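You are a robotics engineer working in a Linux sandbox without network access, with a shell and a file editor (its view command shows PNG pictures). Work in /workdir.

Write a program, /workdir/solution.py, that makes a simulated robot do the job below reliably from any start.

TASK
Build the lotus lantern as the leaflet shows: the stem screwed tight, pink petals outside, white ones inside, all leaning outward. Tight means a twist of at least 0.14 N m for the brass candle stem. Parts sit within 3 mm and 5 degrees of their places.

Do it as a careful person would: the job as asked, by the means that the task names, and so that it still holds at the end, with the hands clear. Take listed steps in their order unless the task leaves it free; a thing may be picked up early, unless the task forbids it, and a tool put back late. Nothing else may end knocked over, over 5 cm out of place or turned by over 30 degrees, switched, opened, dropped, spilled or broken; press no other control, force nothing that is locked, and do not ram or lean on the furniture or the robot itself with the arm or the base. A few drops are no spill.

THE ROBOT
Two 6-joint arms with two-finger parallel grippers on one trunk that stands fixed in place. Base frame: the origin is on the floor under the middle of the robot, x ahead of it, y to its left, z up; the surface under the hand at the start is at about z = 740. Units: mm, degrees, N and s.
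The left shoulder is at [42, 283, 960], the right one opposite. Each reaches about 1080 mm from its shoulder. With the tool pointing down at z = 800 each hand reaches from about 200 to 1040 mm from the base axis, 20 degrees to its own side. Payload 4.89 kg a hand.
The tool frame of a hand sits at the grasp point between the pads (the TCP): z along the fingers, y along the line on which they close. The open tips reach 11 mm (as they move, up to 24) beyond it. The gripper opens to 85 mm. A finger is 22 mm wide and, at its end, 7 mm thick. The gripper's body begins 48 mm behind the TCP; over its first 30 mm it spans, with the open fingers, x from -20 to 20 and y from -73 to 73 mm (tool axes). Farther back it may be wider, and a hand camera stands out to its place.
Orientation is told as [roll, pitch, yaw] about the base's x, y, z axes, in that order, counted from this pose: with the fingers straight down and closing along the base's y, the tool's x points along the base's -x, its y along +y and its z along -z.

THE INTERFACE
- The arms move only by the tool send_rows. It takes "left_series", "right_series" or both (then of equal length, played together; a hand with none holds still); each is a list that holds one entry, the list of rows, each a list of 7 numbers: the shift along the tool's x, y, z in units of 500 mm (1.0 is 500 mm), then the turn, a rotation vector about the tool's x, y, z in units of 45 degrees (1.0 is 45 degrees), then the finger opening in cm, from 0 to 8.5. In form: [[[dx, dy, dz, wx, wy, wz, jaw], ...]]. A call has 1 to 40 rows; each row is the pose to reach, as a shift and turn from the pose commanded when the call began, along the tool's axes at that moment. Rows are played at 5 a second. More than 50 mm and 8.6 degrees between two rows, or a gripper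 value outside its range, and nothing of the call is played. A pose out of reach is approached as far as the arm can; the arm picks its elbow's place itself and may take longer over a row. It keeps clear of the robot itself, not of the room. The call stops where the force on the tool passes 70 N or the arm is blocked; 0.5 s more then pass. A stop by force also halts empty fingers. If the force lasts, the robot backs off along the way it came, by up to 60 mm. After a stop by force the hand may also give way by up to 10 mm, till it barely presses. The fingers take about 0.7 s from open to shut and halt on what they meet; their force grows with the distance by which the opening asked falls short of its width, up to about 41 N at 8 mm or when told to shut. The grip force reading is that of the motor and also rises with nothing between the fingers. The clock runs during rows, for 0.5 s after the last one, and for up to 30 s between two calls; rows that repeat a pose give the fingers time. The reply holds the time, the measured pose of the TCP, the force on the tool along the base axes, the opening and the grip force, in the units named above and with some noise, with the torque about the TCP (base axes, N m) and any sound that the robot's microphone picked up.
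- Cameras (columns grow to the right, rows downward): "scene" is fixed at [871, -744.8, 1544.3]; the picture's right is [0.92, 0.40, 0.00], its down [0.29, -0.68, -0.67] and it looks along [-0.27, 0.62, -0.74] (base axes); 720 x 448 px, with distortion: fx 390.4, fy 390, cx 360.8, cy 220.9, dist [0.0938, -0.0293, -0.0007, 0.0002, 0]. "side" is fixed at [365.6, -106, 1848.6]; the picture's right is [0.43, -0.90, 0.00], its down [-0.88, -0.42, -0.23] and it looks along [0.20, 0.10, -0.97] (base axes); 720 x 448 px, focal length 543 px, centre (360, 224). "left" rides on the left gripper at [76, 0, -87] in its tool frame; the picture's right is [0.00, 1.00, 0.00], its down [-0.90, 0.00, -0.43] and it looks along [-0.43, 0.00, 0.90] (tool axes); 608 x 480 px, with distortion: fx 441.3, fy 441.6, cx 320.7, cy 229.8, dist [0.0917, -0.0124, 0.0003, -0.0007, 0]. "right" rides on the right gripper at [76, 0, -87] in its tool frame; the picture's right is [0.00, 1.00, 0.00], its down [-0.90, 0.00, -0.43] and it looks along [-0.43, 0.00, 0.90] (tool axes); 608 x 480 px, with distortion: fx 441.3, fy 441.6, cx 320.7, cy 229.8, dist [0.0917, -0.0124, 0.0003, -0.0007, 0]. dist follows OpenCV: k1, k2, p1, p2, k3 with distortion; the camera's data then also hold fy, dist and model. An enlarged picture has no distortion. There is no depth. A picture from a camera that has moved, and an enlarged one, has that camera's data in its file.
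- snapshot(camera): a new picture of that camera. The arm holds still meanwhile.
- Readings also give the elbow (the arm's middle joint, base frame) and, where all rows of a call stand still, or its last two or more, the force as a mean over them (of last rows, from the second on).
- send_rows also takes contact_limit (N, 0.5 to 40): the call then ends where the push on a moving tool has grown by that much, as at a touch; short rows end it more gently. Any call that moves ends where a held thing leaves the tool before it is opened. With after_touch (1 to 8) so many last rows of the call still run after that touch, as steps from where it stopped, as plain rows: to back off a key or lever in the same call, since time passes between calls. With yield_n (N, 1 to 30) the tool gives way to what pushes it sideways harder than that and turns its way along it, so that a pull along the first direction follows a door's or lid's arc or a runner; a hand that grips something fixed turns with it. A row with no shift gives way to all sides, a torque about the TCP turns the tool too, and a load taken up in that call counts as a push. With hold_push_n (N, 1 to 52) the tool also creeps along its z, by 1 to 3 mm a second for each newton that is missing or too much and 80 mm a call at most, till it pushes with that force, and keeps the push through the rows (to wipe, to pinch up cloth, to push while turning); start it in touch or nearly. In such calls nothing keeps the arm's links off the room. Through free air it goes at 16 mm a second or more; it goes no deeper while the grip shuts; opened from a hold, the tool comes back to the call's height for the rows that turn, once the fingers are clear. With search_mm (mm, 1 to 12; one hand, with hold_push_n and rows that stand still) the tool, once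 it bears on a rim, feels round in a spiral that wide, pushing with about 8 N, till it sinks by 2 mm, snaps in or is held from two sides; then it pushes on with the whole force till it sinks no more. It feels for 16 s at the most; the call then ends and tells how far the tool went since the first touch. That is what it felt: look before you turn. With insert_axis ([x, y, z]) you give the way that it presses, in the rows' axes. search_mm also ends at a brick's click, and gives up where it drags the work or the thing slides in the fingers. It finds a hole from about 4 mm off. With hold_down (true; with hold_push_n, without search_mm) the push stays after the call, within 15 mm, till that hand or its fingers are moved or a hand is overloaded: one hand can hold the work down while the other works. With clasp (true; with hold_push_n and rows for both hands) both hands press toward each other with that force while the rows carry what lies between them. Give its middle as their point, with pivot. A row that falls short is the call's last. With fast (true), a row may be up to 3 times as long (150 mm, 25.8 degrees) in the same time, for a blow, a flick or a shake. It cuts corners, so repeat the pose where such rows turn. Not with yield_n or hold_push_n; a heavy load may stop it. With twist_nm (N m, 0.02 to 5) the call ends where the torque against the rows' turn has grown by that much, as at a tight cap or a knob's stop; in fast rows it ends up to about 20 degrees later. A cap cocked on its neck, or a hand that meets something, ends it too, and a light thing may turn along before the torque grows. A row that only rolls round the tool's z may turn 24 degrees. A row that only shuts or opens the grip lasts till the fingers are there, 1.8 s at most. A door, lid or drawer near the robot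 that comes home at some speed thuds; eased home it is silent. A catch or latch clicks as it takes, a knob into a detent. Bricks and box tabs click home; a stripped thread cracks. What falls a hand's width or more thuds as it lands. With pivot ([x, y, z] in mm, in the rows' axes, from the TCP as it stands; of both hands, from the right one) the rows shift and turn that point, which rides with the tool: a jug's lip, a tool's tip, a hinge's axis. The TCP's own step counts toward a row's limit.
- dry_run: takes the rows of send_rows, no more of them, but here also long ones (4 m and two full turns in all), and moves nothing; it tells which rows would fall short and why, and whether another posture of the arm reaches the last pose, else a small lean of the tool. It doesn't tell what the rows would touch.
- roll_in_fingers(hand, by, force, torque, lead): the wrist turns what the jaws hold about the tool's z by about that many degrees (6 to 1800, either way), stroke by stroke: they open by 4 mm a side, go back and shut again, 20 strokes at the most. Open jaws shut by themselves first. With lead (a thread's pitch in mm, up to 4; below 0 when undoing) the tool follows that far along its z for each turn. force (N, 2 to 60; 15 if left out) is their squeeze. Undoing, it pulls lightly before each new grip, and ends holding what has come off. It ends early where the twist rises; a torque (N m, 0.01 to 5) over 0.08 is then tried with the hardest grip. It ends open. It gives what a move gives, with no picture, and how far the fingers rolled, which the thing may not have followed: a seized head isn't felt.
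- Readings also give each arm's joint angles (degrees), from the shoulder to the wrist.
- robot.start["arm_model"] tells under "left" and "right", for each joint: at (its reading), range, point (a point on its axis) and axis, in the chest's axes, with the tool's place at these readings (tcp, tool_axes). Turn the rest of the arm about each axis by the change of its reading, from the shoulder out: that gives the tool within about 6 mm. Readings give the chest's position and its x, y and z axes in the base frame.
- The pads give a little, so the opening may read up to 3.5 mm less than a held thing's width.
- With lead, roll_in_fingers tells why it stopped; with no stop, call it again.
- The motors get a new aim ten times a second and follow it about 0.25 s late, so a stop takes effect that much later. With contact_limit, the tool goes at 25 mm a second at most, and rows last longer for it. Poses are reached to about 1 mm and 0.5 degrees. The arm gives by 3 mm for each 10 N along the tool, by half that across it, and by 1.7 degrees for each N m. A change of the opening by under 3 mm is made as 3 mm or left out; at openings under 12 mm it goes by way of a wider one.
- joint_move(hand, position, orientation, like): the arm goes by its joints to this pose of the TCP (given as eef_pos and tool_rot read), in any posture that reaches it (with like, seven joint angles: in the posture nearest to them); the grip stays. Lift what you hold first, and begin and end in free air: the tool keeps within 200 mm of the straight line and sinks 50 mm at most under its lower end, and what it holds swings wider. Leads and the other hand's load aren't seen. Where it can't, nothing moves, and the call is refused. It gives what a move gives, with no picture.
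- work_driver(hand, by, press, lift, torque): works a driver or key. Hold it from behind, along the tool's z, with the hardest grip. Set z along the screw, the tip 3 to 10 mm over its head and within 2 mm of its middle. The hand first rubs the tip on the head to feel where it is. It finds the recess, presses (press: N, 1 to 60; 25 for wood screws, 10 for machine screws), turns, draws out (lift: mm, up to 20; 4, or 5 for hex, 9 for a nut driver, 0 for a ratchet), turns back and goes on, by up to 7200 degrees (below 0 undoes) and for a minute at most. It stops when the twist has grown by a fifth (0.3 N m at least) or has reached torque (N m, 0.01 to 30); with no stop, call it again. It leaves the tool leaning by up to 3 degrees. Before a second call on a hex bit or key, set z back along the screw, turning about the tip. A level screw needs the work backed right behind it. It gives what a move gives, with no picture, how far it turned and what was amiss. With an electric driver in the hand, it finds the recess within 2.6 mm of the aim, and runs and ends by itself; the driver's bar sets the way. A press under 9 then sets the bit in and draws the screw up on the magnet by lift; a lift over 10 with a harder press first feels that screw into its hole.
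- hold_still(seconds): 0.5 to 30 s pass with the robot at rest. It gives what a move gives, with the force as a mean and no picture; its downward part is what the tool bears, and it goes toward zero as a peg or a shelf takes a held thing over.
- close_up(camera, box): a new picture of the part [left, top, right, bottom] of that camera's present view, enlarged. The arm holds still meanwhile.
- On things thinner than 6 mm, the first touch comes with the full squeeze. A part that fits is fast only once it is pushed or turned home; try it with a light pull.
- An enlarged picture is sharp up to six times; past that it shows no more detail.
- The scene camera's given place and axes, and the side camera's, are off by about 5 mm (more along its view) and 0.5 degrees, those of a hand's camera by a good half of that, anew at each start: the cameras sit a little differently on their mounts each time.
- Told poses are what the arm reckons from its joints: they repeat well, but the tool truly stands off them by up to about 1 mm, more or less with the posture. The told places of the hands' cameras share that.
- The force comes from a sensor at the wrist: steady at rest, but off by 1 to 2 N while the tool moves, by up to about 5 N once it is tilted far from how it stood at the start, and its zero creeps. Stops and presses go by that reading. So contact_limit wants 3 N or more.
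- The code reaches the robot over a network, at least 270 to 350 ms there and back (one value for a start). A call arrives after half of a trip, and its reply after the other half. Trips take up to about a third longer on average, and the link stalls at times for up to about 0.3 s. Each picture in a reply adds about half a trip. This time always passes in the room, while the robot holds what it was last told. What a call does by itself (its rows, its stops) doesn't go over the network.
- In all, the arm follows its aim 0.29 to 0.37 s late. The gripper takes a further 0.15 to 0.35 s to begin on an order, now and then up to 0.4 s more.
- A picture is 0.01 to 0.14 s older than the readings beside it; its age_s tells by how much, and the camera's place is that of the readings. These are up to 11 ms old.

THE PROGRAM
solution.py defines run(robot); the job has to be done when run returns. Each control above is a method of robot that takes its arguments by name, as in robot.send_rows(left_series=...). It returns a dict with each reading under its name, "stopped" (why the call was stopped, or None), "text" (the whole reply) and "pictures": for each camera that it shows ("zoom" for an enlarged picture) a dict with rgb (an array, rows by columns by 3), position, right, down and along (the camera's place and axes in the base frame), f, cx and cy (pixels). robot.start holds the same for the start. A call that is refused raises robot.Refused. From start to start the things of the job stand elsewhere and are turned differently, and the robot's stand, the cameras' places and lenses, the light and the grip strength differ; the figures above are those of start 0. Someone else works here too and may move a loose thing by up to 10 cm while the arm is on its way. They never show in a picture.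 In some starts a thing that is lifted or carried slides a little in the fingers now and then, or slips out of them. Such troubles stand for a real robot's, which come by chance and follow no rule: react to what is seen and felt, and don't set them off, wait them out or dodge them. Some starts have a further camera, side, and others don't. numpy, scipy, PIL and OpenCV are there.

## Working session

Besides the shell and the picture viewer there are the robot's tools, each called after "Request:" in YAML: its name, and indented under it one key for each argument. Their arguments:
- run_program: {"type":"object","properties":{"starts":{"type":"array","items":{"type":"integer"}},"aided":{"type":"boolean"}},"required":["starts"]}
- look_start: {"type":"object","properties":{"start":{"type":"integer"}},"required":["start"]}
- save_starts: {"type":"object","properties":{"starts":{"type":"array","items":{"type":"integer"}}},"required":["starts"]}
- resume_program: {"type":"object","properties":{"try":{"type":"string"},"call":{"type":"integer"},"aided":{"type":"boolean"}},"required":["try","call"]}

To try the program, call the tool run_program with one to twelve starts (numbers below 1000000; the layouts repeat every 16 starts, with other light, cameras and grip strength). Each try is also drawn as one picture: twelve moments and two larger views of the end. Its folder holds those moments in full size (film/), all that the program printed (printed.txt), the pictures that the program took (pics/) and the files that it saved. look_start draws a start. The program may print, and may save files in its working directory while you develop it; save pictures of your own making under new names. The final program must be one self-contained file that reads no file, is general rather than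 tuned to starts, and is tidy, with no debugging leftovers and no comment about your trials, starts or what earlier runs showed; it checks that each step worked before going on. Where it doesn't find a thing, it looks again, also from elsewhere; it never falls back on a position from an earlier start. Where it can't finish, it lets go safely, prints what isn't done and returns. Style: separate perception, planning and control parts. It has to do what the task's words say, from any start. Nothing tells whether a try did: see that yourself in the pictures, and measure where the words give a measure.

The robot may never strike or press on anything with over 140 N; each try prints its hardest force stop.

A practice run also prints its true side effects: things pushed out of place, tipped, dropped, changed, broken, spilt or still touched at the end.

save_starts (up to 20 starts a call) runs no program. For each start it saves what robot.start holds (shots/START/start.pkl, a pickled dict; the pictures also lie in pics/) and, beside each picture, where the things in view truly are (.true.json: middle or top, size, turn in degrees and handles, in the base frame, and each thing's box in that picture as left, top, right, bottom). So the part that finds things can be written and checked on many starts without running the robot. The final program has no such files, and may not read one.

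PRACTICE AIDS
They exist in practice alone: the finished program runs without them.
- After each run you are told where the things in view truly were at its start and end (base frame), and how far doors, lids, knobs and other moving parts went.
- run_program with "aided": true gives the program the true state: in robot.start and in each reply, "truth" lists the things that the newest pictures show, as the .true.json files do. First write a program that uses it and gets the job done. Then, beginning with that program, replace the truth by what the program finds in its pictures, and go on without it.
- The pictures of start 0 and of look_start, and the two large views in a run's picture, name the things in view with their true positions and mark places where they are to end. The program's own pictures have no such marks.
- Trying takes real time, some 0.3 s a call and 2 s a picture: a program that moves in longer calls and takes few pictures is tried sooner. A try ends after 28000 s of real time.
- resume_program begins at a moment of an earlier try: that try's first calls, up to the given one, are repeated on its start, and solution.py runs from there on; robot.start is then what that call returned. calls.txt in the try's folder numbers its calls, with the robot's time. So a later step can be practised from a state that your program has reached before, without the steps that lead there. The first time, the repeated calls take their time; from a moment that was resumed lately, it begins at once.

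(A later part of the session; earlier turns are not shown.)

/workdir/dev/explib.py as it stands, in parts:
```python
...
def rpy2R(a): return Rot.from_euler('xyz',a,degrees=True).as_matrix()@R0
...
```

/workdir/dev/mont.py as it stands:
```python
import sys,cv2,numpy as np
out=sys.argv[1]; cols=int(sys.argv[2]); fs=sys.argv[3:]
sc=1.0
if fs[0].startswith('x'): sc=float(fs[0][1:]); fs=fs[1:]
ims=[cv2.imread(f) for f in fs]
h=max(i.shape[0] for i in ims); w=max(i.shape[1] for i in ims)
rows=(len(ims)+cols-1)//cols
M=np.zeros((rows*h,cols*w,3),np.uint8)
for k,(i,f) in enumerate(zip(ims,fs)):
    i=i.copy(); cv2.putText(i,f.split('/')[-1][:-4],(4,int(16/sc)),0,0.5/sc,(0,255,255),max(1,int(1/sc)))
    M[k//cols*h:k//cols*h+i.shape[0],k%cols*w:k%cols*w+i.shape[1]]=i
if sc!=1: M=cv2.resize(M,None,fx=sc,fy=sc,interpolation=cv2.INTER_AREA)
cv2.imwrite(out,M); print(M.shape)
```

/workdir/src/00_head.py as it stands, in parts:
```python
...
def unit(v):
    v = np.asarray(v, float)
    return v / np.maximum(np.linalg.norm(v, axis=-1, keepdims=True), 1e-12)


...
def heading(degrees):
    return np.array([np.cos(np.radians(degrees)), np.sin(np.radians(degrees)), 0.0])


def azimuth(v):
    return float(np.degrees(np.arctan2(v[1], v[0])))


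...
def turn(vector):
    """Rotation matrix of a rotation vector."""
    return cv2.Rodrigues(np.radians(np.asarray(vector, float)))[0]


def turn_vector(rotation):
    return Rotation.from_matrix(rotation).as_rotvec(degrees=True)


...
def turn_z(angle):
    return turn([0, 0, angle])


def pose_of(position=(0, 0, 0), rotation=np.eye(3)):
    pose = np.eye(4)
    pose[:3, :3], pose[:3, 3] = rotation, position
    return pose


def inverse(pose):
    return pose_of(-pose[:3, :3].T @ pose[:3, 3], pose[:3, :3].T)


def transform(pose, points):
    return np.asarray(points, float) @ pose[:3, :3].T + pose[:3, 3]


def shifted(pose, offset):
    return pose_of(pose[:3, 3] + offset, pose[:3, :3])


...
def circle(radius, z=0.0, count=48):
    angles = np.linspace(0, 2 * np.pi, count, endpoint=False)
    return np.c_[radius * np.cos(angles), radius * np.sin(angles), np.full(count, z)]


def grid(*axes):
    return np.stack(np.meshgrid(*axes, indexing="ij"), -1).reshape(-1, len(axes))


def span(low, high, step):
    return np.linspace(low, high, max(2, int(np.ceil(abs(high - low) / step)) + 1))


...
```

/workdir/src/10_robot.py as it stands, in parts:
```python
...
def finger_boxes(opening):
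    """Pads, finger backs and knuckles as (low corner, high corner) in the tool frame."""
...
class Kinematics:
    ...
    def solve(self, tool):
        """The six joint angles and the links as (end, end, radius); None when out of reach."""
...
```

```bash
cd /workdir; python3 dev/mont.py v/m.png 4 x0.6 runs/004_start3/ps0.png runs/004_start3/ps1.png runs/004_start3/pl0.png runs/004_start3/pl1.png runs/004_start3/ws0.png runs/004_start3/ws1.png runs/004_start3/wl0.png runs/004_start3/wl1.png runs/004_start3/pr0.png runs/004_start3/pr1.png runs/004_start3/wr0.png runs/004_start3/wr1.png; cat shots/0/pics/000_scene.true.json | head -c 1500
```

```text
(864, 1459, 3)
{"time_s": 0.0, "things": [{"name": "lantern base", "centre": [703.0, -14.0, 756.0], "size": [170.0, 170.0, 33.0], "yaw": 96.0, "tilt": 0, "foot_top_z": [740.0, 773.0], "box": [374, 195, 437, 243]}, {"name": "amber glass liner", "centre": [779.0, 142.0, 748.0], "size": [47.0, 47.0, 16.0], "yaw": 57.0, "tilt": 0, "foot_top_z": [740.0, 756.0], "box": [438, 184, 455, 199]}, {"name": "tall tealight", "centre": [456.0, -327.0, 750.0], "size": [38.0, 38.0, 20.0], "yaw": -15.0, "tilt": 0, "foot_top_z": [740.0, 760.0], "box": [259, 267, 276, 284]}, {"name": "pink petal", "centre": [661.0, 338.0, 752.0], "size": [54.0, 69.0, 75.0], "yaw": 120.0, "tilt": 35, "foot_top_z": [702.0, 803.0], "box": [414, 135, 442, 147]}, {"name": "pink petal", "centre": [821.0, 291.0, 742.0], "size": [54.0, 69.0, 75.0], "yaw": -153.0, "tilt": 48, "foot_top_z": [691.0, 792.0], "box": [464, 156, 483, 178]}, {"name": "pink petal", "centre": [445.0, 22.0, 742.0], "size": [54.0, 69.0, 75.0], "yaw": -72.0, "tilt": 48, "foot_top_z": [691.0, 792.0], "box": [311, 178, 345, 193]}, {"name": "pink petal", "centre": [466.0, 183.0, 742.0], "size": [54.0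, 69.0, 75.0], "yaw": -22.0, "tilt": 48, "foot_top_z": [691.0, 792.0], "box": [342, 151, 367, 167]}, {"name": "pink petal", "centre": [449.0, 302.0, 742.0], "size": [54.0, 69.0, 75.0], "yaw": 119.0, "tilt": 48, "foot_top_z": [691.0, 792.0], "box": [350, 129, 380, 141]}, {"name": "pink petal", "centre": [547.0, 342.0, 752.0], "size": [54.0, 69.0, 75.0], "yaw": 118.0, "tilt
```

View /workdir/v/m.png

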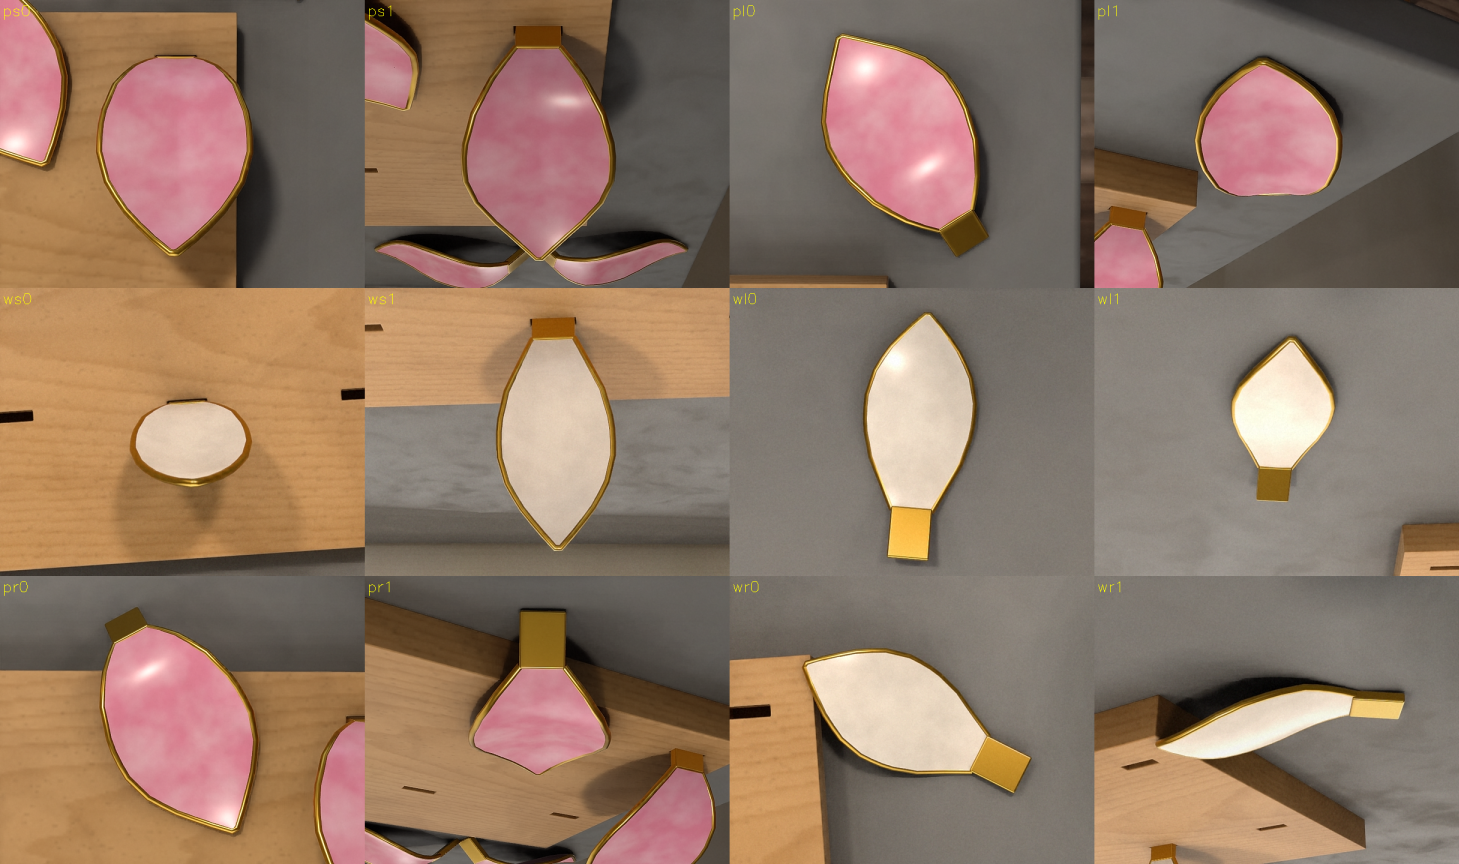

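```bash
cd /workdir; python3 dev/mont.py v/m2.png 3 x0.8 runs/002_start0/leaf.png runs/002_start0/leaf0.png runs/002_start0/leaf3.png runs/002_start0/base0.png runs/002_start0/stem0.png runs/002_start0/stem1.png
```

```text
(768, 1459, 3)
```

View /workdir/v/m2.png

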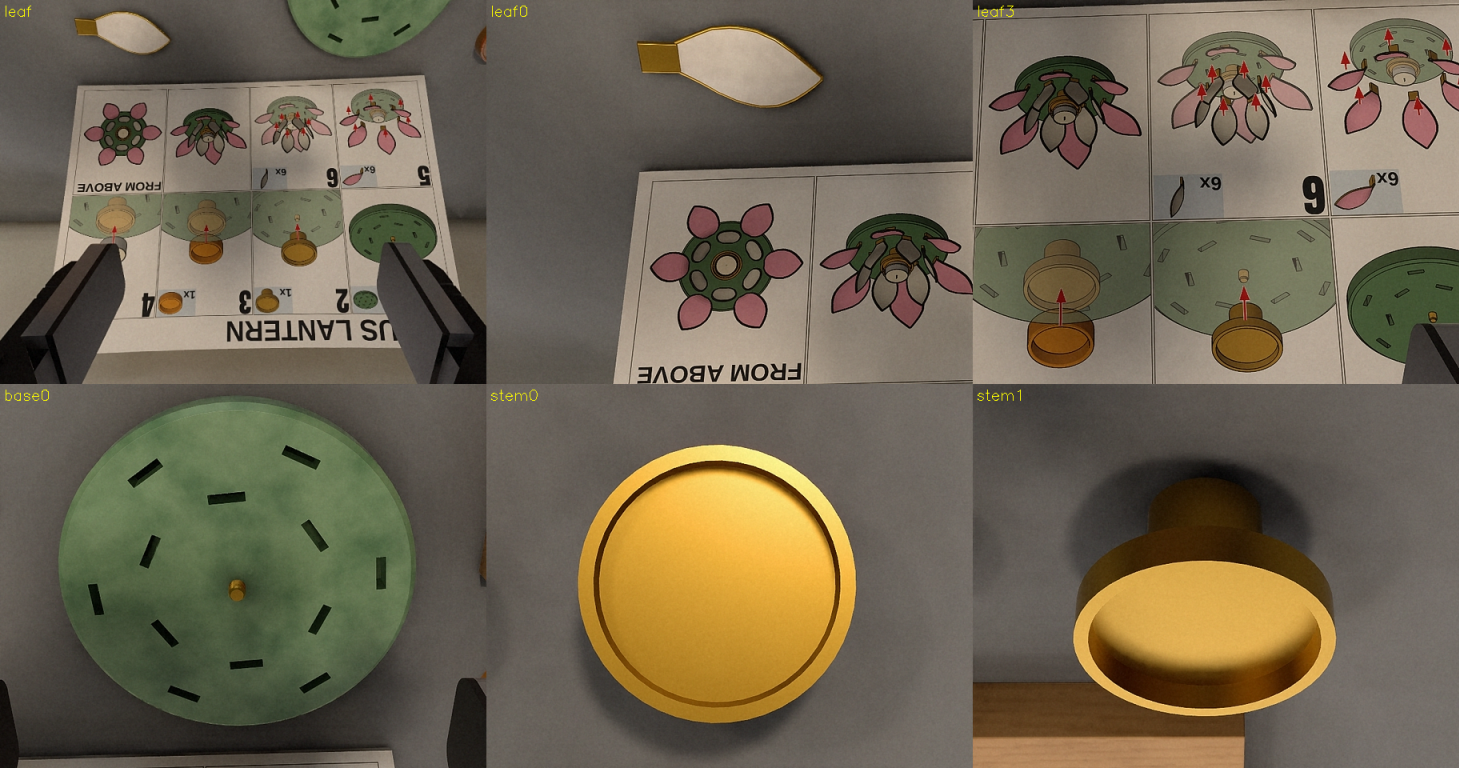

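```bash
cd /workdir; cat dev/e4.py; head -c 6000 runs/006_start0/printed.txt
```

```text
def run(robot):
    s=robot.start
    np.set_printoptions(precision=2,suppress=True,linewidth=150)
    L=Arm(robot,'left',s); R=Arm(robot,'right',s)
    R.go([500,-450,1050])
    L.go([650,0,900],R0)
    def rep(r,tag=''):
        print(tag,L.p,np.array(r['left_eef_pos'])-L.p,r['left_tool_rot'],r['left_joint angles'])
    for ax in range(3):
        d=np.eye(3)[ax]*.25
        for k in range(14): rep(L.go(L.p+d*(1 if k<9 else -1)),'s%d'%ax)
    for k in range(8):
        L.go(np.array([650,0,900])+[[0,0,5],[0,0,5],[0,0,5],[0,0,20],[5,0,0],[-5,0,0],[0,5,0],[0,-5,0]][k]); rep(L.go([650,0,900]),'rep')
    for k in range(3): rep(L.go([650,0,900],hold=5),'hold')
    for k in range(6): rep(L.go(L.p-[0,0,1]),'down')
    for k in range(4): rep(L.go(L.p-[0,0,2],step=.5,contact_limit=4),'downcl')
    r=robot.close_up(camera='left',box=[100,100,300,300]); print([k for k in r if k!='truth'], r['pictures']['zoom']['rgb'].shape)
    r=robot.snapshot(camera='left'); print([k for k in r if k!='truth'])
s0 [650.25   0.   900.  ] [-0.35  0.1  -0.1 ] [0.0, 0.0, 0.0] [24.8, 36.6, 0.0, 77.4, 114.0, 90.0, 24.8]
s0 [650.5   0.  900. ] [-0.6  0.1 -0.1] [0.0, 0.0, 0.0] [24.8, 36.6, 0.0, 77.4, 114.0, 90.0, 24.8]
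s0 [650.75   0.   900.  ] [ 0.15  0.7  -0.1 ] [0.0, 0.0, 0.0] [24.7, 36.7, 0.0, 77.3, 113.9, 90.0, 24.7]
s0 [651.   0. 900.] [-0.1  0.7 -0.1] [0.0, 0.0, 0.0] [24.7, 36.7, 0.0, 77.3, 113.9, 90.0, 24.7]
s0 [651.25   0.   900.  ] [-0.35  0.7  -0.1 ] [0.0, 0.0, 0.0] [24.7, 36.7, 0.0, 77.3, 113.9, 90.0, 24.7]
s0 [651.5   0.  900. ] [-0.6  0.7 -0.1] [0.0, 0.0, 0.0] [24.7, 36.7, 0.0, 77.3, 113.9, 90.0, 24.7]
s0 [651.75   0.   900.  ] [-0.55 -0.6  -0.2 ] [0.0, 0.0, 0.0] [24.8, 36.8, 0.0, 77.1, 113.9, 90.0, 24.8]
s0 [652.   0. 900.] [-0.8 -0.6 -0.2] [0.0, 0.0, 0.0] [24.8, 36.8, 0.0, 77.1, 113.9, 90.0, 24.8]
s0 [652.25   0.   900.  ] [ 0.05  0.   -0.1 ] [0.0, 0.0, 0.0] [24.7, 36.8, 0.0, 77.0, 113.8, 90.0, 24.7]
s0 [652.   0. 900.] [ 0.2  0.  -0.1] [0.0, 0.0, 0.0] [24.7, 36.8, 0.0, 77.0, 113.8, 90.0, 24.7]
s0 [651.75   0.   900.  ] [-0.45 -0.1  -0.1 ] [0.0, 0.0, 0.0] [24.8, 36.8, 0.0, 77.1, 113.9, 90.0, 24.8]
s0 [651.5   0.  900. ] [-0.2 -0.1 -0.1] [0.0, 0.0, 0.0] [24.8, 36.8, 0.0, 77.1, 113.9, 90.0, 24.8]
s0 [651.25   0.   900.  ] [ 0.05 -0.1  -0.1 ] [0.0, 0.0, 0.0] [24.8, 36.8, 0.0, 77.1, 113.9, 90.0, 24.8]
s0 [651.   0. 900.] [ 0.3 -0.1 -0.1] [0.0, 0.0, 0.0] [24.8, 36.8, 0.0, 77.1, 113.9, 90.0, 24.8]
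s1 [651.     0.25 900.  ] [-0.1   0.55  0.  ] [0.0, 0.0, 0.0] [24.7, 36.6, 0.0, 77.3, 114.0, 90.0, 24.7]
s1 [651.    0.5 900. ] [-0.2  0.3  0. ] [0.0, 0.0, 0.0] [24.7, 36.7, 0.0, 77.3, 113.9, 90.0, 24.7]
s1 [651.     0.75 900.  ] [-0.2   0.05  0.  ] [0.0, 0.0, 0.0] [24.7, 36.7, 0.0, 77.3, 113.9, 90.0, 24.7]
s1 [651.   1. 900.] [-0.2 -0.2  0. ] [0.0, 0.0, 0.0] [24.7, 36.7, 0.0, 77.3, 113.9, 90.0, 24.7]
s1 [651.     1.25 900.  ] [-0.2  -0.45  0.  ] [0.0, 0.0, 0.0] [24.7, 36.7, 0.0, 77.3, 113.9, 90.0, 24.7]
s1 [651.    1.5 900. ] [-0.5  0.   0.1] [0.0, 0.0, 0.0] [24.6, 36.5, 0.0, 77.5, 114.0, 90.0, 24.7]
s1 [651.     1.75 900.  ] [-0.6  -0.25  0.1 ] [0.0, 0.0, 0.0] [24.6, 36.5, 0.0, 77.5, 114.0, 90.0, 24.7]
s1 [651.   2. 900.] [-0.6 -0.5  0.1] [0.0, 0.0, 0.0] [24.6, 36.5, 0.0, 77.5, 114.0, 90.0, 24.7]
s1 [651.     2.25 900.  ] [-0.6  -0.75  0.1 ] [0.0, 0.0, 0.0] [24.6, 36.5, 0.0, 77.5, 114.0, 90.0, 24.7]
s1 [651.   2. 900.] [-0.6 -0.5  0.1] [0.0, 0.0, 0.0] [24.6, 36.5, 0.0, 77.5, 114.0, 90.0, 24.7]
s1 [651.     1.75 900.  ] [-0.6  -0.25  0.1 ] [0.0, 0.0, 0.0] [24.6, 36.5, 0.0, 77.5, 114.0, 90.0, 24.7]
s1 [651.    1.5 900. ] [-0.6  0.   0.1] [0.0, 0.0, 0.0] [24.6, 36.5, 0.0, 77.5, 114.0, 90.0, 24.7]
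s1 [651.     1.25 900.  ] [-0.6   0.25  0.1 ] [0.0, 0.0, 0.0] [24.6, 36.5, 0.0, 77.5, 114.0, 90.0, 24.7]
s1 [651.   1. 900.] [-0.2 -0.5 -0.1] [0.0, 0.0, 0.0] [24.7, 36.7, 0.0, 77.3, 113.9, 90.0, 24.7]
s2 [651.     1.   900.25] [-0.2  -0.4  -0.35] [0.0, 0.0, 0.0] [24.7, 36.7, 0.0, 77.3, 113.9, 90.0, 24.7]
s2 [651.    1.  900.5] [-0.2 -0.4 -0.6] [0.0, 0.0, 0.0] [24.7, 36.7, 0.0, 77.3, 113.9, 90.0, 24.7]
s2 [651.     1.   900.75] [-0.2  -0.3   0.15] [0.0, 0.0, 0.0] [24.7, 36.6, 0.0, 77.2, 113.8, 90.0, 24.7]
s2 [651.   1. 901.] [-0.2 -0.3 -0.1] [0.0, 0.0, 0.0] [24.7, 36.6, 0.0, 77.2, 113.8, 90.0, 24.7]
s2 [651.     1.   901.25] [-0.2  -0.3  -0.35] [0.0, 0.0, 0.0] [24.7, 36.6, 0.0, 77.2, 113.8, 90.0, 24.7]
s2 [651.    1.  901.5] [-0.2 -0.3 -0.6] [0.0, 0.0, 0.0] [24.7, 36.6, 0.0, 77.2, 113.8, 90.0, 24.7]
s2 [651.     1.   901.75] [-0.2  -0.3  -0.85] [0.0, 0.0, 0.0] [24.7, 36.6, 0.0, 77.2, 113.8, 90.0, 24.7]
s2 [651.   1. 902.] [-0.3 -0.4 -0.2] [0.0, 0.0, 0.0] [24.7, 36.5, 0.0, 77.2, 113.7, 90.0, 24.7]
s2 [651.     1.   902.25] [-0.3  -0.4  -0.45] [0.0, 0.0, 0.0] [24.7, 36.5, 0.0, 77.2, 113.7, 90.0, 24.7]
s2 [651.   1. 902.] [-0.3 -0.4 -0.2] [0.0, 0.0, 0.0] [24.7, 36.5, 0.0, 77.2, 113.7, 90.0, 24.7]
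s2 [651.     1.   901.75] [-0.3  -0.4   0.05] [0.0, 0.0, 0.0] [24.7, 36.5, 0.0, 77.2, 113.7, 90.0, 24.7]
s2 [651.    1.  901.5] [-0.3 -0.3 -0.2] [0.0, 0.0, 0.0] [24.7, 36.6, 0.0, 77.2, 113.8, 90.0, 24.7]
s2 [651.     1.   901.25] [-0.3  -0.3  -0.05] [0.0, 0.0, 0.0] [24.7, 36.6, 0.0, 77.2, 113.8, 90.0, 24.7]
s2 [651.   1. 901.] [-0.3 -0.3  0.2] [0.0, 0.0, 0.0] [24.7, 36.6, 0.0, 77.2, 113.8, 90.0, 24.7]
rep [650.   0. 900.] [ 0.   0.2 -0.2] [0.0, 0.0, 0.0] [24.8, 36.6, 0.0, 77.4, 114.0, 90.0, 24.8]
rep [650.   0. 900.] [-0.1  0.2 -0.5] [0.0, 0.0, 0.0] [24.8, 36.6, 0.0, 77.4, 114.0, 90.0, 24.8]
rep [650.   0. 900.] [0.  0.3 0.4] [0.0, 0.0, 0.0] [24.8, 36.6, 0.0, 77.4, 113.9, 90.0, 24.8]
rep [650.   0. 900.] [-0.2 -0.1  0. ] [0.0, 0.0, 0.0] [24.8, 36.6, 0.0, 77.3, 113.9, 90.0, 24.8]
rep [650.   0. 900.] [ 0.2 -0.4 -0.3] [0.0, 0.0, 0.0] [24.8, 36.7, 0.0, 77.3, 114.0, 90.0, 24.8]
rep [650.   0. 900.] [ 0.  -0.1 -0.2] [0.0, 0.0, 0.0] [24.8, 36.6, 0.0, 77.3, 114.0, 90.0, 24.8]
rep [650.   0. 900.] [ 0.2  0.3 -0.2] [0.0, 0.0, 0.0] [24.8, 36.6, 0.0, 77.4, 114.0, 90.0, 24.8]
rep [650.   0. 900.] [ 0.1 -0.4 -0.3] [0.0, 0.0, 0.0] [24.8, 36.6, 0.0, 77.4, 114.0, 90.0, 24.8]
hold [650.   0. 900.] [ 0.  -0.5 -0.3] [0.0, 0.0, 0.0] [24.8, 36.6, 0.0, 77.3, 114.0, 90.0, 24.8]
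hold [650.   0. 900.] [ 0.  -0.5 -0.3] [0.0, 0.0, 0.0] [24.8, 36.6, 0.0, 77.3, 114.0, 90.0, 24.8]
hold [650.   0. 900.] [-0.1 -0.5 -0.3] [0.0, 0.0, 0.0] [24.8, 36.6, 0.0, 77.3, 114.0, 90.0, 24.8]
down [650.   0. 899.] [-0.2 -0.4 -0.3] [0.0, 0.0, 0.0] [24.8, 36.7, 0.0, 77.4, 114.1, 90.0, 24.8]
down [650.   0. 898.] [-0.1 -0.4 -0.4] [0.0, 0.0, 0.0] [24.8, 36.8, 0.0, 77.5, 114.2, 90.0, 24.8]
down [650.   0. 897.] [ 0.  -0.6 -0.5] [0.0, 0.0, 0.0] [24.8, 36.8, 0.0, 77.5, 114.4, 90.0, 24.8]
down [650.   0. 896.] [-0.1 -0.5 -0.5] [0.0, 0.0, 0.0] [24.8, 36.9, 0.0, 77.6, 114.5, 90.0, 24.8]
down [650.   0. 895.] [ 0.1 -0.6 -0.4] [0.0, 0.0, 0.0] [24.8, 36.9, 0.0, 77.6, 114.6, 90.0, 24.8]
down [650.   0. 894.] [-0.2 -0.4 -0.5] [0.0, 0.0, 0.0] [24.8, 37.0, 0.0, 77.7, 114.7, 90.0, 24.8]
downcl [650.   0. 892.] [ 0.  -0.5 -0.4] [0.0, 0.0, 0.0] [24.8, 37.1, 0.0, 77.8, 114.9, 90.0, 24.
```

```bash
cd /workdir; cat > /tmp/t.py <<'E'
import pickle,numpy as np,sys,glob
sys.path.insert(0,'dev')
from explib import *
np.set_printoptions(precision=2,suppress=True)
M=Rot.from_euler('y',-25.5,degrees=True).as_matrix()@Rot.from_euler('z',90,degrees=True).as_matrix()
for f in sorted(glob.glob('runs/008*/survey.pkl'))[:3]:
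    for h,p,e,r in pickle.load(open(f,'rb')):
        Rc=np.c_[p['right'],p['down'],p['along']]; R=Rc@M.T
        print(h,np.array(p['position'])-(np.array(e)+R@[76.2,0,-86.1]),Rot.from_matrix(rpy2R(r).T@R).as_rotvec(degrees=True),p['age_s'] if 'age_s' in p else None,p['f'],p['cx'],p['cy'])
    print()
print(p.keys(),p['position'],p['right'])
E
python3 /tmp/t.py
```

```text
left [-0.25  0.72  0.02] [0.22 0.24 0.05] 0.078 441.3 320.7 229.8
right [ 0.23 -0.17 -0.4 ] [ 0.07 -0.06 -0.03] 0.091 441.3 320.7 229.8
left [ 0.24  0.26 -0.3 ] [ 0.03 -0.01  0.04] 0.087 441.3 320.7 229.8
right [ 0.45  0.06 -1.03] [-0.02 -0.07  0.04] 0.063 441.3 320.7 229.8
left [-0.51  0.09 -0.27] [ 0.02 -0.03 -0.02] 0.079 441.3 320.7 229.8
right [-0.11 -0.23 -0.94] [ 0.06 -0.02 -0.06] 0.065 441.3 320.7 229.8

left [-0.19  0.26 -0.34] [ 0.    0.12 -0.05] 0.04 441.3 320.7 229.8
right [ 0.78  0.59 -0.37] [ 0.02  0.02 -0.01] 0.029 441.3 320.7 229.8
left [-0.47  0.12  0.1 ] [ 0.1  -0.01 -0.05] 0.047 441.3 320.7 229.8
right [ 0.55  0.65 -0.29] [ 0.04 -0.02 -0.05] 0.039 441.3 320.7 229.8
left [-0.75  0.27 -0.03] [ 0.02 -0.07  0.01] 0.016 441.3 320.7 229.8
right [ 0.95  0.7  -0.3 ] [ 0.08 -0.01 -0.01] 0.022 441.3 320.7 229.8

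left [ 0.27 -0.66 -0.42] [-0.12  0.18  0.03] 0.08 441.3 320.7 229.8
right [-0.5   0.58 -0.07] [-0.12  0.02  0.06] 0.09 441.3 320.7 229.8
left [-0.19 -0.44 -0.18] [-0.03 -0.02 -0.  ] 0.084 441.3 320.7 229.8
right [-0.79  0.16 -0.63] [-0.13  0.03  0.01] 0.098 441.3 320.7 229.8
left [-0.41 -0.31 -0.12] [-0.05 -0.06  0.06] 0.072 441.3 320.7 229.8
right [-1.21  0.47  0.06] [-0.1  -0.02  0.  ] 0.076 441.3 320.7 229.8

dict_keys(['position', 'right', 'down', 'along', 'f', 'cx', 'cy', 'fy', 'dist', 'model', 'age_s', 'rgb']) [ 678.3 -330.6 1278.8] [-0.    1.    0.01]
```

```bash
cd /workdir; cat > src/20_parts.py <<'E'

# ======================================================================================
# Models: the parts
# ======================================================================================

TABLE_Z = 740.0
RACK_TOP = TABLE_Z + 20.0
BASE_RADIUS, BASE_TOP, STUD_HEIGHT = 85.0, TABLE_Z + 23.0, 10.0
SLOT_RING = {"pink": (68.0, 0.0), "white": (44.0, 30.0)}        # radius, angle of the first slot
SLOT_LENGTH, SLOT_WIDTH, SLOT_DEPTH = 16.6, 4.4, 16.0
RED, GREEN, BLUE = 0, 1, 2


@dataclass
class Edges:
    """Points on a part's visible edges, each with the direction in which it gets brighter."""
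    points: np.ndarray
    brighter: np.ndarray
    visible: np.ndarray
    weight: np.ndarray


def slot_pose(base, colour, index):
    """Middle of a slot's mouth: x along the slot, y outward, z up."""
    radius, first = SLOT_RING[colour]
    angle = first + 60.0 * index
    return base @ pose_of(radius * heading(angle), turn_z(angle - 90))


class BaseShape:
    """The lantern base.  Its frame is in the middle of its top, x through an outer slot."""
    channel = GREEN

    def __init__(self):
        along, across = np.linspace(-0.4, 0.4, 6), np.array([-0.15, 0.15])
        mouth = [((a * SLOT_LENGTH, s * SLOT_WIDTH / 2, 0), (0, s, 0))
                 for s in (1, -1) for a in along]
        mouth += [((s * SLOT_LENGTH / 2, a * SLOT_WIDTH, 0), (s, 0, 0))
                  for s in (1, -1) for a in across]
        points, outward = np.array(mouth, float).transpose(1, 0, 2)
        slots = [slot_pose(np.eye(4), colour, i) for colour in SLOT_RING for i in range(6)]
        self.points = np.concatenate([transform(slot, points) for slot in slots])
        self.outward = np.concatenate([outward @ slot[:3, :3].T for slot in slots])

    def edges(self, eye):
        count = len(self.points)
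        return Edges(self.points, self.outward, np.ones(count, bool), np.ones(count))


class PetalShape:
    """A petal: a glass blade, bent but not cupped, in a brass rim on a brass tab.

    Its frame is in the middle of the tab's end: x across, y the way it leans, z up the tab."""
    channel = BLUE
    RIM, GLASS = 1.3, 1.0                  # radius of the rim, half the thickness of the glass
    TAB = np.array([15.6, 3.5, 20.0])

    def __init__(self, half_widths, leans, heights):
        self.rim = np.c_[half_widths, leans, heights]
        self.width = 2 * (max(half_widths) + self.RIM)
        widest = self.rim[:, 0] > self.rim[:, 0].max() - 0.6
        self.waist = self.rim[widest].mean(axis=0) * [0, 1, 1]
        self.tip = self.rim[-1] * [0, 1, 1]
        tab = grid([-7.8, 0, 7.8], [0], span(0, self.TAB[2], 5))
        self.cloud = np.concatenate([tab] + [self.rim * [s, 1, 1]
                                             for s in np.linspace(-1, 1, 7)])

    def hides(self, points, eye):
        """Which of the points lie behind the blade when seen from the eye."""
        start, step = self.rim[:-1], np.diff(self.rim, axis=0)
        ray = (eye - points)[:, None]
        gap = start - points[:, None]
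        cross = ray[..., 1] * step[:, 2] - ray[..., 2] * step[:, 1] + 1e-9
        far = (gap[..., 1] * step[:, 2] - gap[..., 2] * step[:, 1]) / cross
        share = (gap[..., 1] * ray[..., 2] - gap[..., 2] * ray[..., 1]) / cross
        across = np.abs(points[:, None, 0] + far * ray[..., 0])
        return np.any((share >= 0) & (share <= 1) & (far * np.linalg.norm(ray, axis=2) > 6)
                      & (far < 1) & (across < start[:, 0] + share * step[:, 0] + 2), axis=1)

    def glass_edges(self, eye):
        """Where the bright glass meets the rim, and the rim meets what lies behind it."""
        shares = np.array([0.25, 0.75])[None, :, None]
        sides = np.array([self.rim, self.rim * [-1, 1, 1]])
        centre = np.concatenate([(s[:-1, None] * (1 - shares) + s[1:, None] * shares)
                                 .reshape(-1, 3) for s in sides])
        along = np.concatenate([np.repeat(unit(np.diff(s, axis=0)), 2, axis=0) for s in sides])
        sight = unit(eye - centre)
        normal = unit(np.c_[np.zeros(len(along)), along[:, 2], -along[:, 1]])
        facing = np.sum(normal * sight, axis=1)
        normal *= np.sign(facing)[:, None]
        inward = np.cross(normal, along)
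        inward *= -np.sign(inward[:, :1] * centre[:, :1])
        flank = unit(np.cross(sight, along))
        flank *= np.sign(np.sum(flank * inward, axis=1))[:, None]
        overhung = np.sum(flank * normal, axis=1) * self.RIM > self.GLASS
        seam = np.sqrt(self.RIM ** 2 - self.GLASS ** 2) * inward + self.GLASS * normal
        inner = centre + np.where(overhung[:, None], self.RIM * flank, seam)
        return [(inner, flank, np.abs(facing) > 0.25, 1.0),
                (centre - self.RIM * flank, -flank, np.abs(facing) > 0.12, 0.35)]

    def tab_edges(self, eye):
        """The outline of the tab, which is dark in blue light."""
        corner = self.TAB * [0.5, 0.5, 1.0]
        found = []
        for start, end, faces, count in (
                [((x, y, 0), (x, y, 1), ((x, 0, 0), (0, y, 0)), 5)
                 for x in (1, -1) for y in (1, -1)]
                + [((x, -1, 0), (x, 1, 0), ((x, 0, 0), (0, 0, -1)), 1) for x in (1, -1)]
                + [((-1, y, 0), (1, y, 0), ((0, y, 0), (0, 0, -1)), 6) for y in (1, -1)]):
            start, end, faces = corner * start, corner * end, np.array(faces, float)
            points = start + np.outer((np.arange(count) + 1) / (count + 1), end - start)
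            sight = unit(eye - points)
            outward = unit(np.cross(sight, end - start))
            outward *= np.sign(outward @ faces.sum(axis=0))[:, None]
            found.append((points, outward, np.prod(sight @ faces.T, axis=1) < 0, 0.6))
        return found

    def edges(self, eye):
        groups = self.glass_edges(eye) + self.tab_edges(eye)
        points, brighter, visible = (np.concatenate([g[i] for g in groups]) for i in range(3))
        weight = np.concatenate([np.full(len(g[0]), g[3]) for g in groups])
        return Edges(points, brighter, visible & ~self.hides(points, eye), weight)


PETAL = {
    "pink": PetalShape(
        [8.44, 11.77, 15.25, 17.86, 20.29, 22.58, 23.74, 25.21, 26.17, 26.61, 26.66,
         26.6, 25.44, 24.28, 22.63, 19.89, 17.23, 13.73, 9.93, 6.01, 1.79],
        [0, 1.3, 3.16, 5.5, 8.33, 11.52, 15.28, 19.09, 22.99, 26.95, 30.91,
         34.83, 38.85, 42.77, 46.69, 50.58, 54.34, 57.98, 61.43, 64.58, 67.5],
        [21.06, 25.45, 29.63, 33.53, 37.07, 40.28, 42.85, 45.32, 47.57, 49.66, 51.62,
         53.52, 54.96, 56.48, 57.91, 59.44, 61.25, 63.29, 65.64, 68.4, 71.43]),
    "white": PetalShape(
        [9.84, 11.77, 13.72, 15.65, 17.56, 18.58, 19.6, 20.48, 20.9, 21.06, 21.1,
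         20.75, 19.66, 18.86, 17.12, 15.04, 12.83, 9.96, 7.09, 4.08, 0.86],
        [0, .72, 1.32, 2.22, 3.29, 4.74, 6.25, 7.75, 9.28, 10.82, 12.29,
         13.77, 15.36, 16.81, 18.18, 19.44, 20.46, 21.31, 21.87, 22.09, 21.98],
        [22.91, 26.73, 30.55, 34.28, 37.93, 41.41, 44.81, 48.2, 51.58, 54.94, 58.33,
         61.73, 65.09, 68.5, 71.91, 75.35, 78.83, 82.34, 85.88, 89.44, 92.99])}
BASE = BaseShape()
E
cat > src/30_vision.py <<'E'

# ======================================================================================
# Perception: pictures and the fitting of shapes to them
# ======================================================================================

class View:
    """A picture from a hand's camera, with the pose and the opening of that hand."""

    def __init__(self, picture, hand, tool, opening, mount):
        self.rgb = picture["rgb"]
        self.hand, self.tool, self.opening = hand, tool, opening
        self.pose = tool @ mount
        self.focal = np.array([picture["f"], picture.get("fy", picture["f"])], float)
        self.centre = np.array([picture["cx"], picture["cy"]], float)
        self.distortion = np.array(picture.get("dist", np.zeros(5)), float)
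        self.size = np.array(self.rgb.shape[1::-1])

    @property
    def eye(self):
        return self.pose[:3, 3]

    def project(self, points):
        local = (np.atleast_2d(points) - self.eye) @ self.pose[:3, :3]
        x, y = np.clip(local[:, :2] / np.maximum(local[:, 2:], 1e-3), -2, 2).T
        k1, k2, p1, p2, k3 = self.distortion
        r2 = x * x + y * y
        bulge = np.minimum(r2, 1.2)
        gain = 1 + k1 * bulge + k2 * bulge ** 2 + k3 * bulge ** 3
        return self.centre + self.focal * np.c_[x * gain + 2 * p1 * x * y + p2 * (r2 + 2 * x * x),
                                                y * gain + p1 * (r2 + 2 * y * y) + 2 * p2 * x * y]

    def rays(self, pixels):
        flat = (np.atleast_2d(pixels) - self.centre) / self.focal
        flat = cv2.undistortPoints(flat[:, None], np.eye(3), self.distortion)[:, 0]
        return unit(np.c_[flat, np.ones(len(flat))] @ self.pose[:3, :3].T)

    def on_level(self, pixels, z):
        """The points at height z that these pixels show."""
        rays = self.rays(pixels)
        return self.eye + rays * ((z - self.eye[2]) / np.minimum(rays[:, 2:], -0.05))

    def scale(self, point):
        """Pixels per mm at a point."""
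        return self.focal[0] / max((point - self.eye) @ self.pose[:3, 2], 1.0)

    def contains(self, pixels, margin=0):
        return np.all((pixels >= margin) & (pixels <= self.size - 1 - margin), axis=-1)

    def behind_fingers(self, points):
        to_tool = inverse(self.tool)
        return blocked_by(finger_boxes(self.opening) + [[[-1.0]], [[1.0]]][0] * np.array(
            [[1.0], [-1.0]]), transform(to_tool, self.eye), transform(to_tool, points))

    def sees(self, points, margin=3):
        return self.contains(self.project(points), margin) & ~self.behind_fingers(points)

    def sample(self, image, pixels):
        """The image's values at an array (rows, columns, 2) of pixels."""
        pixels = pixels.astype(np.float32)
        return cv2.remap(image, pixels[..., 0], pixels[..., 1], cv2.INTER_LINEAR,
                         borderMode=cv2.BORDER_REPLICATE)

    def channel(self, index):
        return self.rgb[..., index].astype(np.float32)


def blocked_by(boxes, eye, points):
    """Which of the lines from the eye to the points pass through one of the boxes."""
    rays = points - eye
    rays = np.where(np.abs(rays) < 1e-9, 1e-9, rays)[:, None, None]
    crossings = (boxes - eye) / rays
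    enter = crossings.min(axis=2).max(axis=2)
    leave = crossings.max(axis=2).min(axis=2)
    return np.any((enter < leave) & (enter < 1) & (leave > 0), axis=1)


@dataclass
class Matches:
    """Edge points of a shape and where one view shows them."""
    view: View
    points: np.ndarray
    pixels: np.ndarray
    normals: np.ndarray
    weight: np.ndarray
    expected: float

    def errors(self, pose):
        return np.sum((self.view.project(transform(pose, self.points)) - self.pixels)
                      * self.normals, axis=1)


def match_edges(view, shape, pose, reach, hidden=None):
    """Look for each visible edge point within `reach` mm to either side of where it should be."""
    edges = shape.edges(transform(inverse(pose), view.eye))
    points = transform(pose, edges.points)
    usable = edges.visible & view.sees(points)
    if hidden is not None:
        usable &= ~hidden(points, view.eye)
    if not usable.any():
        return Matches(view, np.zeros((0, 3)), np.zeros((0, 2)), np.zeros((0, 2)), np.zeros(0), 0)
    points, weight = points[usable], edges.weight[usable]
    pixels = view.project(points)
    normals = unit(view.project(points + 0.1 * edges.brighter[usable] @ pose[:3, :3].T) - pixels)
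    scale = view.scale(points.mean(axis=0))
    limit = max(reach * scale, 1.5)
    steps = np.arange(-np.ceil(limit) - 3, np.ceil(limit) + 3.1, 0.5)
    lines = pixels[:, None] + steps[:, None] * normals[:, None]
    beside = normals[:, None, ::-1] * [1, -1] * np.clip(0.4 * scale, 0.5, 2.0)
    image = view.channel(shape.channel)
    profile = sum(view.sample(image, lines + k * beside) for k in (-1, 0, 1)) / 3
    slope = 2 * ndimage.gaussian_filter1d(profile, 1.5, axis=1, order=1)
    score = slope * np.exp(-0.7 * (steps / limit) ** 2) * (np.abs(steps) <= limit)
    best = np.clip(score.argmax(axis=1), 1, len(steps) - 2)
    before, peak, after = (slope[np.arange(len(best)), best + k] for k in (-1, 0, 1))
    offset = steps[best] + 0.25 * np.clip((before - after)
                                          / np.minimum(before - 2 * peak + after, -1e-6), -2, 2)
    strong = np.percentile(peak[weight == weight.max()], 70)
    found = peak > np.maximum(2.0, np.where(weight == 1, 0.3, 0.08) * strong)
    return Matches(view, edges.points[usable][found], (pixels + offset[:, None] * normals)[found],
                   normals[found], weight[found], float(weight.sum()))


def solve_robustly(errors, weights, tolerances, spread, start, rounds=3):
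    """Parameters near zero (by `spread`) that make the errors small; outliers count little."""
    values, spread = np.array(start, float), np.asarray(spread, float)
    for _ in range(rounds):
        now = errors(values)
        slopes = np.array([errors(values + 0.01 * step) - now
                           for step in np.eye(len(values))]).T / 0.01
        trust = weights / (tolerances ** 2 + now ** 2)
        information = slopes.T @ (slopes * trust[:, None]) + np.diag(spread ** -2)
        values -= np.linalg.solve(information, slopes.T @ (trust * now) + values / spread ** 2)
    return values, information


def nudge(values):
    """The small motion given by a shift and a rotation vector."""
    return pose_of(values[:3], turn(values[3:6]))


@dataclass
class Fit:
    pose: np.ndarray
    support: float          # share of the expected edges that were found in their place
    evidence: float         # weighted number of those edges
    values: np.ndarray


def fit_shape(shape, views, guess, frame, spread, reaches, hidden=None):
    """Move a shape from `guess` until its edges lie on those in the views.

    `spread` tells how far it may shift along and turn about the axes of `frame`."""
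    local = inverse(frame) @ guess

    def pose_at(values):
        return frame @ nudge(values) @ local

    values, matches, scales = np.zeros(6), [], None
    for reach in reaches:
        matches = [match_edges(view, shape, pose_at(values), reach, hidden) for view in views]
        weights = np.concatenate([m.weight for m in matches])
        if len(weights) < 8:
            return Fit(guess, 0.0, 0.0, values)
        scales = np.concatenate([np.full(len(m.weight), m.view.scale(guess[:3, 3]))
                                 for m in matches])
        values, _ = solve_robustly(
            lambda v: np.concatenate([m.errors(pose_at(v)) for m in matches]),
            0.25 * weights, np.maximum(0.35, 0.25 * reach * scales), spread, values, rounds=2)
    errors = np.concatenate([m.errors(pose_at(values)) for m in matches])
    evidence = float(weights @ np.exp(-0.5 * (errors / (0.35 + 0.15 * scales)) ** 2))
    return Fit(pose_at(values), evidence / sum(m.expected for m in matches), evidence, values)


def calibrate(views, base):
    """Each hand camera's true mount and the base's pose, from views of the slots."""
    hands = sorted({view.hand for view in views})
    spread = np.r_[10, 10, 10, np.tile([2.5] * 3 + [0.4] * 3, len(hands)),
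                   np.tile([0.2] * 3, len(views))]

    def mount_at(values, hand):
        at = 3 + 6 * hands.index(hand)
        return CAMERA_MOUNT @ nudge(values[at:at + 6])

    def base_at(values):
        return shifted(base @ pose_of(rotation=turn_z(values[2])), [values[0], values[1], 0])

    def place_views(values):
        for view, wobble in zip(views, values[3 + 6 * len(hands):].reshape(-1, 3)):
            view.pose = shifted(view.tool @ mount_at(values, view.hand), wobble)

    def errors(values):
        place_views(values)
        return np.concatenate([m.errors(base_at(values)) for m in matches])

    matches = []
    for view in views:
        fit = fit_shape(BASE, [view], base, base, [5, 5, 3, 0.3, 0.3, 3], (4, 3, 2, 1, 0.6))
        found = match_edges(view, BASE, fit.pose, 0.6)
        if fit.support > 0.5:
            matches.append(found)
    weights = np.concatenate([m.weight for m in matches])
    values = np.zeros(len(spread))
    for tolerance in (10.0, 2.0, 0.4):
        values, _ = solve_robustly(errors, 0.25 * weights, tolerance, spread, values, rounds=2)
    place_views(values)
    return {hand: mount_at(values, hand) for hand in hands}, base_at(values), len(matches)
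E
python3 - <<'E'
import re
s=open('/workdir/src/30_vision.py').read()
s=s.replace('''        return blocked_by(finger_boxes(self.opening) + [[[-1.0]], [[1.0]]][0] * np.array(
            [[1.0], [-1.0]]), transform(to_tool, self.eye), transform(to_tool, points))''','''        return blocked_by(finger_boxes(self.opening) + [[-1.0], [1.0]],
                          transform(to_tool, self.eye), transform(to_tool, points))''')
open('/workdir/src/30_vision.py','w').write(s)
E
cat > dev/lib.py <<'E'
import glob,os,pickle,json,sys
_src=''.join(open(f).read()+'\n' for f in sorted(glob.glob('/workdir/src/*.py')))
open('/tmp/lib_all.py','w').write(_src)
exec(compile(_src,'/tmp/lib_all.py','exec'))
np.set_printoptions(precision=2,suppress=True,linewidth=170)
def view_of(pic,hand,pos,opening=85,mount=CAMERA_MOUNT):
    Rc=Rotation.from_matrix(np.c_[pic['right'],pic['down'],pic['along']]).as_matrix()
    return View(pic,hand,pose_of(pos,Rc@CAMERA_MOUNT[:3,:3].T),opening,mount)
def draw(view,shape,pose,im=None,k=1):
    if im is None: im=cv2.resize(view.rgb[:,:,::-1],None,fx=k,fy=k,interpolation=cv2.INTER_CUBIC)
    e=shape.edges(transform(inverse(pose),view.eye)); P=transform(pose,e.points); ok=e.visible&view.sees(P)
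    for p,w in zip(view.project(P)[ok],e.weight[ok]):
        cv2.circle(im,tuple((((p+.5)*k-.5)*16).astype(int)),14,(255,0,0) if w==1 else (0,255,0) if w<.5 else (0,0,255),-1,cv2.LINE_AA,4)
    return im
E
cat > /tmp/t.py <<'E'
exec(open('/workdir/dev/lib.py').read())
import time
for sel in ([0,1,2,3,4,5,6,7,8,9],[0,2,5],[0,3,6],[1,4,8],[0,1,2,7]):
    views=[]
    for h in HANDS:
        for i in sel:
            pic,(p,Q)=pickle.load(open('runs/005_start0/b%s%d.pkl'%(h[0],i),'rb'))
            views.append(view_of(pic,h,p))
            if len(sel)==10: print(h,i,p,turn_vector(Q@TOOL_DOWN),pic['f'],pic['cx'],pic['cy'])
    t=time.time()
    m,b,n=calibrate(views,pose_of([703,-14,763],turn_z(96)))
    print(n,b[:3,3],azimuth(b[:3,0]),[(v[:3,3],turn_vector(CAMERA_MOUNT[:3,:3].T@v[:3,:3])) for v in m.values()],time.time()-t)
E
python3 /tmp/t.py; cat dev/e3.py
```

```text
left 0 [649.6 -13.9 944. ] [0. 0. 0.] 806.3 304.9 240.5
left 1 [684.5 -63.7 944.2] [ 0.03  0.15 69.9 ] 806.3 306.7 240.5
left 2 [743.4 -47.3 943.5] [  0.04   0.12 140.  ] 806.3 304.9 242.3
left 3 [705.4  -6.1 892.9] [-9.38 13.44 69.36] 648.2 306.0 241.8
left 4 [727.4 -13.7 949.6] [ 0.04 23.5   0.28] 806.3 306.7 240.5
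left 5 [634.  -14.2 873.3] [ -0.2  -19.4   -0.03] 648.2 303.3 240.4
left 6 [693.3  11.6 889.7] [  0.09  -0.06 -70.  ] 648.2 304.5 240.4
left 7 [743.7  20.3 944. ] [  -0.08   -0.17 -139.9 ] 806.3 304.9 242.3
left 8 [677.8  53.7 893.9] [ -8.69 -12.76 -69.68] 700.1 304.0 239.7
left 9 [692.8 -13.8 853.8] [-0.1 -0.   0.2] 543.2 304.4 240.4
right 0 [649.6 -13.7 943.3] [0. 0. 0.] 808.7 304.9 239.6
right 1 [685.1 -63.9 943.8] [-0.12  0.17 69.9 ] 808.7 303.1 239.6
right 2 [743.3 -48.2 943.6] [  0.01   0.41 140.1 ] 806.3 308.5 240.5
right 3 [705.2  -6.  891.8] [-9.45 13.52 69.45] 648.2 306.0 240.4
right 4 [727.  -13.9 949. ] [ 0.16 23.6   0.16] 806.3 306.7 238.7
right 5 [634.1 -14.  872.9] [ -0.16 -19.4    0.16] 648.2 303.3 240.4
right 6 [693.6  11.9 889.3] [ -0.09   0.06 -70.  ] 650.2 303.3 239.7
right 7 [743.7  20.1 943.8] [  -0.   -0. -140.] 808.7 304.9 241.4
right 8 [678.1  53.6 893.8] [ -9.03 -12.91 -69.49] 702.3 304.0 242.0
right 9 [692.5 -14.3 853.6] [-0.2 -0.1 -0.1] 543.2 302.1 240.4
20 [703.05 -14.61 763.  ] 95.55714266689019 [(array([ 76.35,  -3.07, -82.62]), array([-0.17,  0.13, -0.04])), (array([ 74.99,   2.11, -83.75]), array([0.14, 0.01, 0.24]))] 1.1416141986846924
6 [703.02 -14.53 763.  ] 95.53817642448647 [(array([ 76.59,  -2.94, -82.76]), array([-0.16,  0.12, -0.02])), (array([ 75.25,   2.05, -83.68]), array([0.11, 0.01, 0.25]))] 0.20171666145324707
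6 [703.12 -14.66 763.  ] 95.51384339715749 [(array([ 76.21,  -2.82, -82.66]), array([-0.18,  0.08, -0.  ])), (array([ 74.92,   2.17, -83.76]), array([ 0.12, -0.02,  0.28]))] 0.19971132278442383
6 [703.   -14.61 763.  ] 95.67407443363719 [(array([ 76.25,  -3.24, -82.52]), array([-0.16,  0.16, -0.15])), (array([ 74.96,   1.71, -83.76]), array([0.13, 0.1 , 0.14]))] 0.2028331756591797
8 [703.06 -14.55 763.  ] 95.58802718033739 [(array([ 76.42,  -2.96, -82.64]), array([-0.17,  0.13, -0.07])), (array([ 75.1 ,   1.8 , -83.66]), array([0.11, 0.04, 0.22]))] 0.29207897186279297
def run(robot):
    s=robot.start
    L=Arm(robot,'left',s); R=Arm(robot,'right',s)
    def views(A,name,t,dirs,half):
        for i,(az,el,dist) in enumerate(dirs):
            a,e=np.radians([az,el]); d=np.array([np.cos(a)*np.cos(e),np.sin(a)*np.cos(e),-np.sin(e)]); h=np.array([np.cos(a)*np.sin(e),np.sin(a)*np.sin(e),np.cos(e)])
            p,Q=look_pose(t,d,dist,h)
            r=A.go(p,Q,hold=2)
            pp=np.array(r[A.hand+'_eef_pos']); QQ=rpy2R(r[A.hand+'_tool_rot'])
            print(name,i,(pp-p).round(1),Rot.from_matrix(QQ@Q.T).as_rotvec(degrees=True).round(1),r[A.hand+'_joint angles'])
            c=(QQ@CAMR).T@(np.array(t)-pp-QQ@CAMP); u,v=320.7+441.3*c[0]/c[2],229.8+441.3*c[1]/c[2]; hh=half*441/dist
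            r=robot.close_up(camera=A.hand,box=[int(u-hh*1.27),int(v-hh),int(u+hh*1.27),int(v+hh)]); save('%s%d'%(name,i),r['pictures']['zoom'],(pp,QQ))
        A.go([*A.p[:2],max(A.p[2],950)])
    D=[(0,64.5,300),(70,64.5,300),(140,64.5,300),(70,80,240),(0,88,300),(0,45,240),(-70,64.5,240),(-140,64.5,300),(-70,50,260),(0,64.5,200)]
    R.go([500,-450,1050])
    views(L,'bl',[703,-14,760],D,90)
    L.go([550,400,1000],R0)
    views(R,'br',[703,-14,760],D,90)
    R.go([560,-300,1000],R0)
    # small moves
    for d in [[.3,0,0],[.3,0,0],[0,.3,0],[-.3,0,0],[0,0,-.5],[0,-1,0],[0,0,0]]:
        r=R.go(R.p+d); print(R.p,r['right_eef_pos'],r['right_tool_rot'],r['time_s'])
    # look at the left gripper
    R.go([560,-300,1000],R0)
    for i,(yaw,jaw) in enumerate([(0,85),(90,85),(90,44),(90,15)]):
        L.go([560,200,960],rpy2R([0,0,yaw]),jaw=jaw,hold=4)
        p,Q=look_pose([560,200,1030],[0,1,-0.15],420,[0,0,1])
        if i==0: R.go(R.p,rpy2R([0,0,90]))
        R.go(p,Q)
        r=robot.close_up(camera='right',box=[130,50,510,350]); save('g%d'%i,r['pictures']['zoom'],(L.p,L.R))
    R.go([560,-300,1000],rpy2R([0,0,90])); R.go([560,-300,1000],R0); L.go([560,400,1000],R0)
    # touch the table
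    for jaw in (85,56,25,0):
        R.go([680,-520,790],R0,jaw=jaw,hold=3); R.go([680,-520,772])
        r=R.go([680,-520,745],step=3,contact_limit=4); print(jaw,r['text'].split('\n')[0],r['stopped'],r['right_eef_pos'],r['right_ft_force'],r['right_width'])
        r=robot.hold_still(seconds=0.6); print(r['right_eef_pos'],r['right_ft_force'])
        R.sync(r); r=R.go(R.p+[0,0,10]); print(R.p,r['right_eef_pos'],r['right_ft_force'])
    print(r['text'])
    R.go([680,-520,900])
    print(robot.dry_run(left_series=[L.rows([342,268,848],rpy2R([0,-39,30]),85)])['text'])
    print(robot.dry_run(left_series=[L.rows([393,459,930],rpy2R([0,-39,-60]),85)])['text'])
    print(robot.dry_run(right_series=[R.rows([404,-539,846],rpy2R([0,-39,0]),85)]))
```

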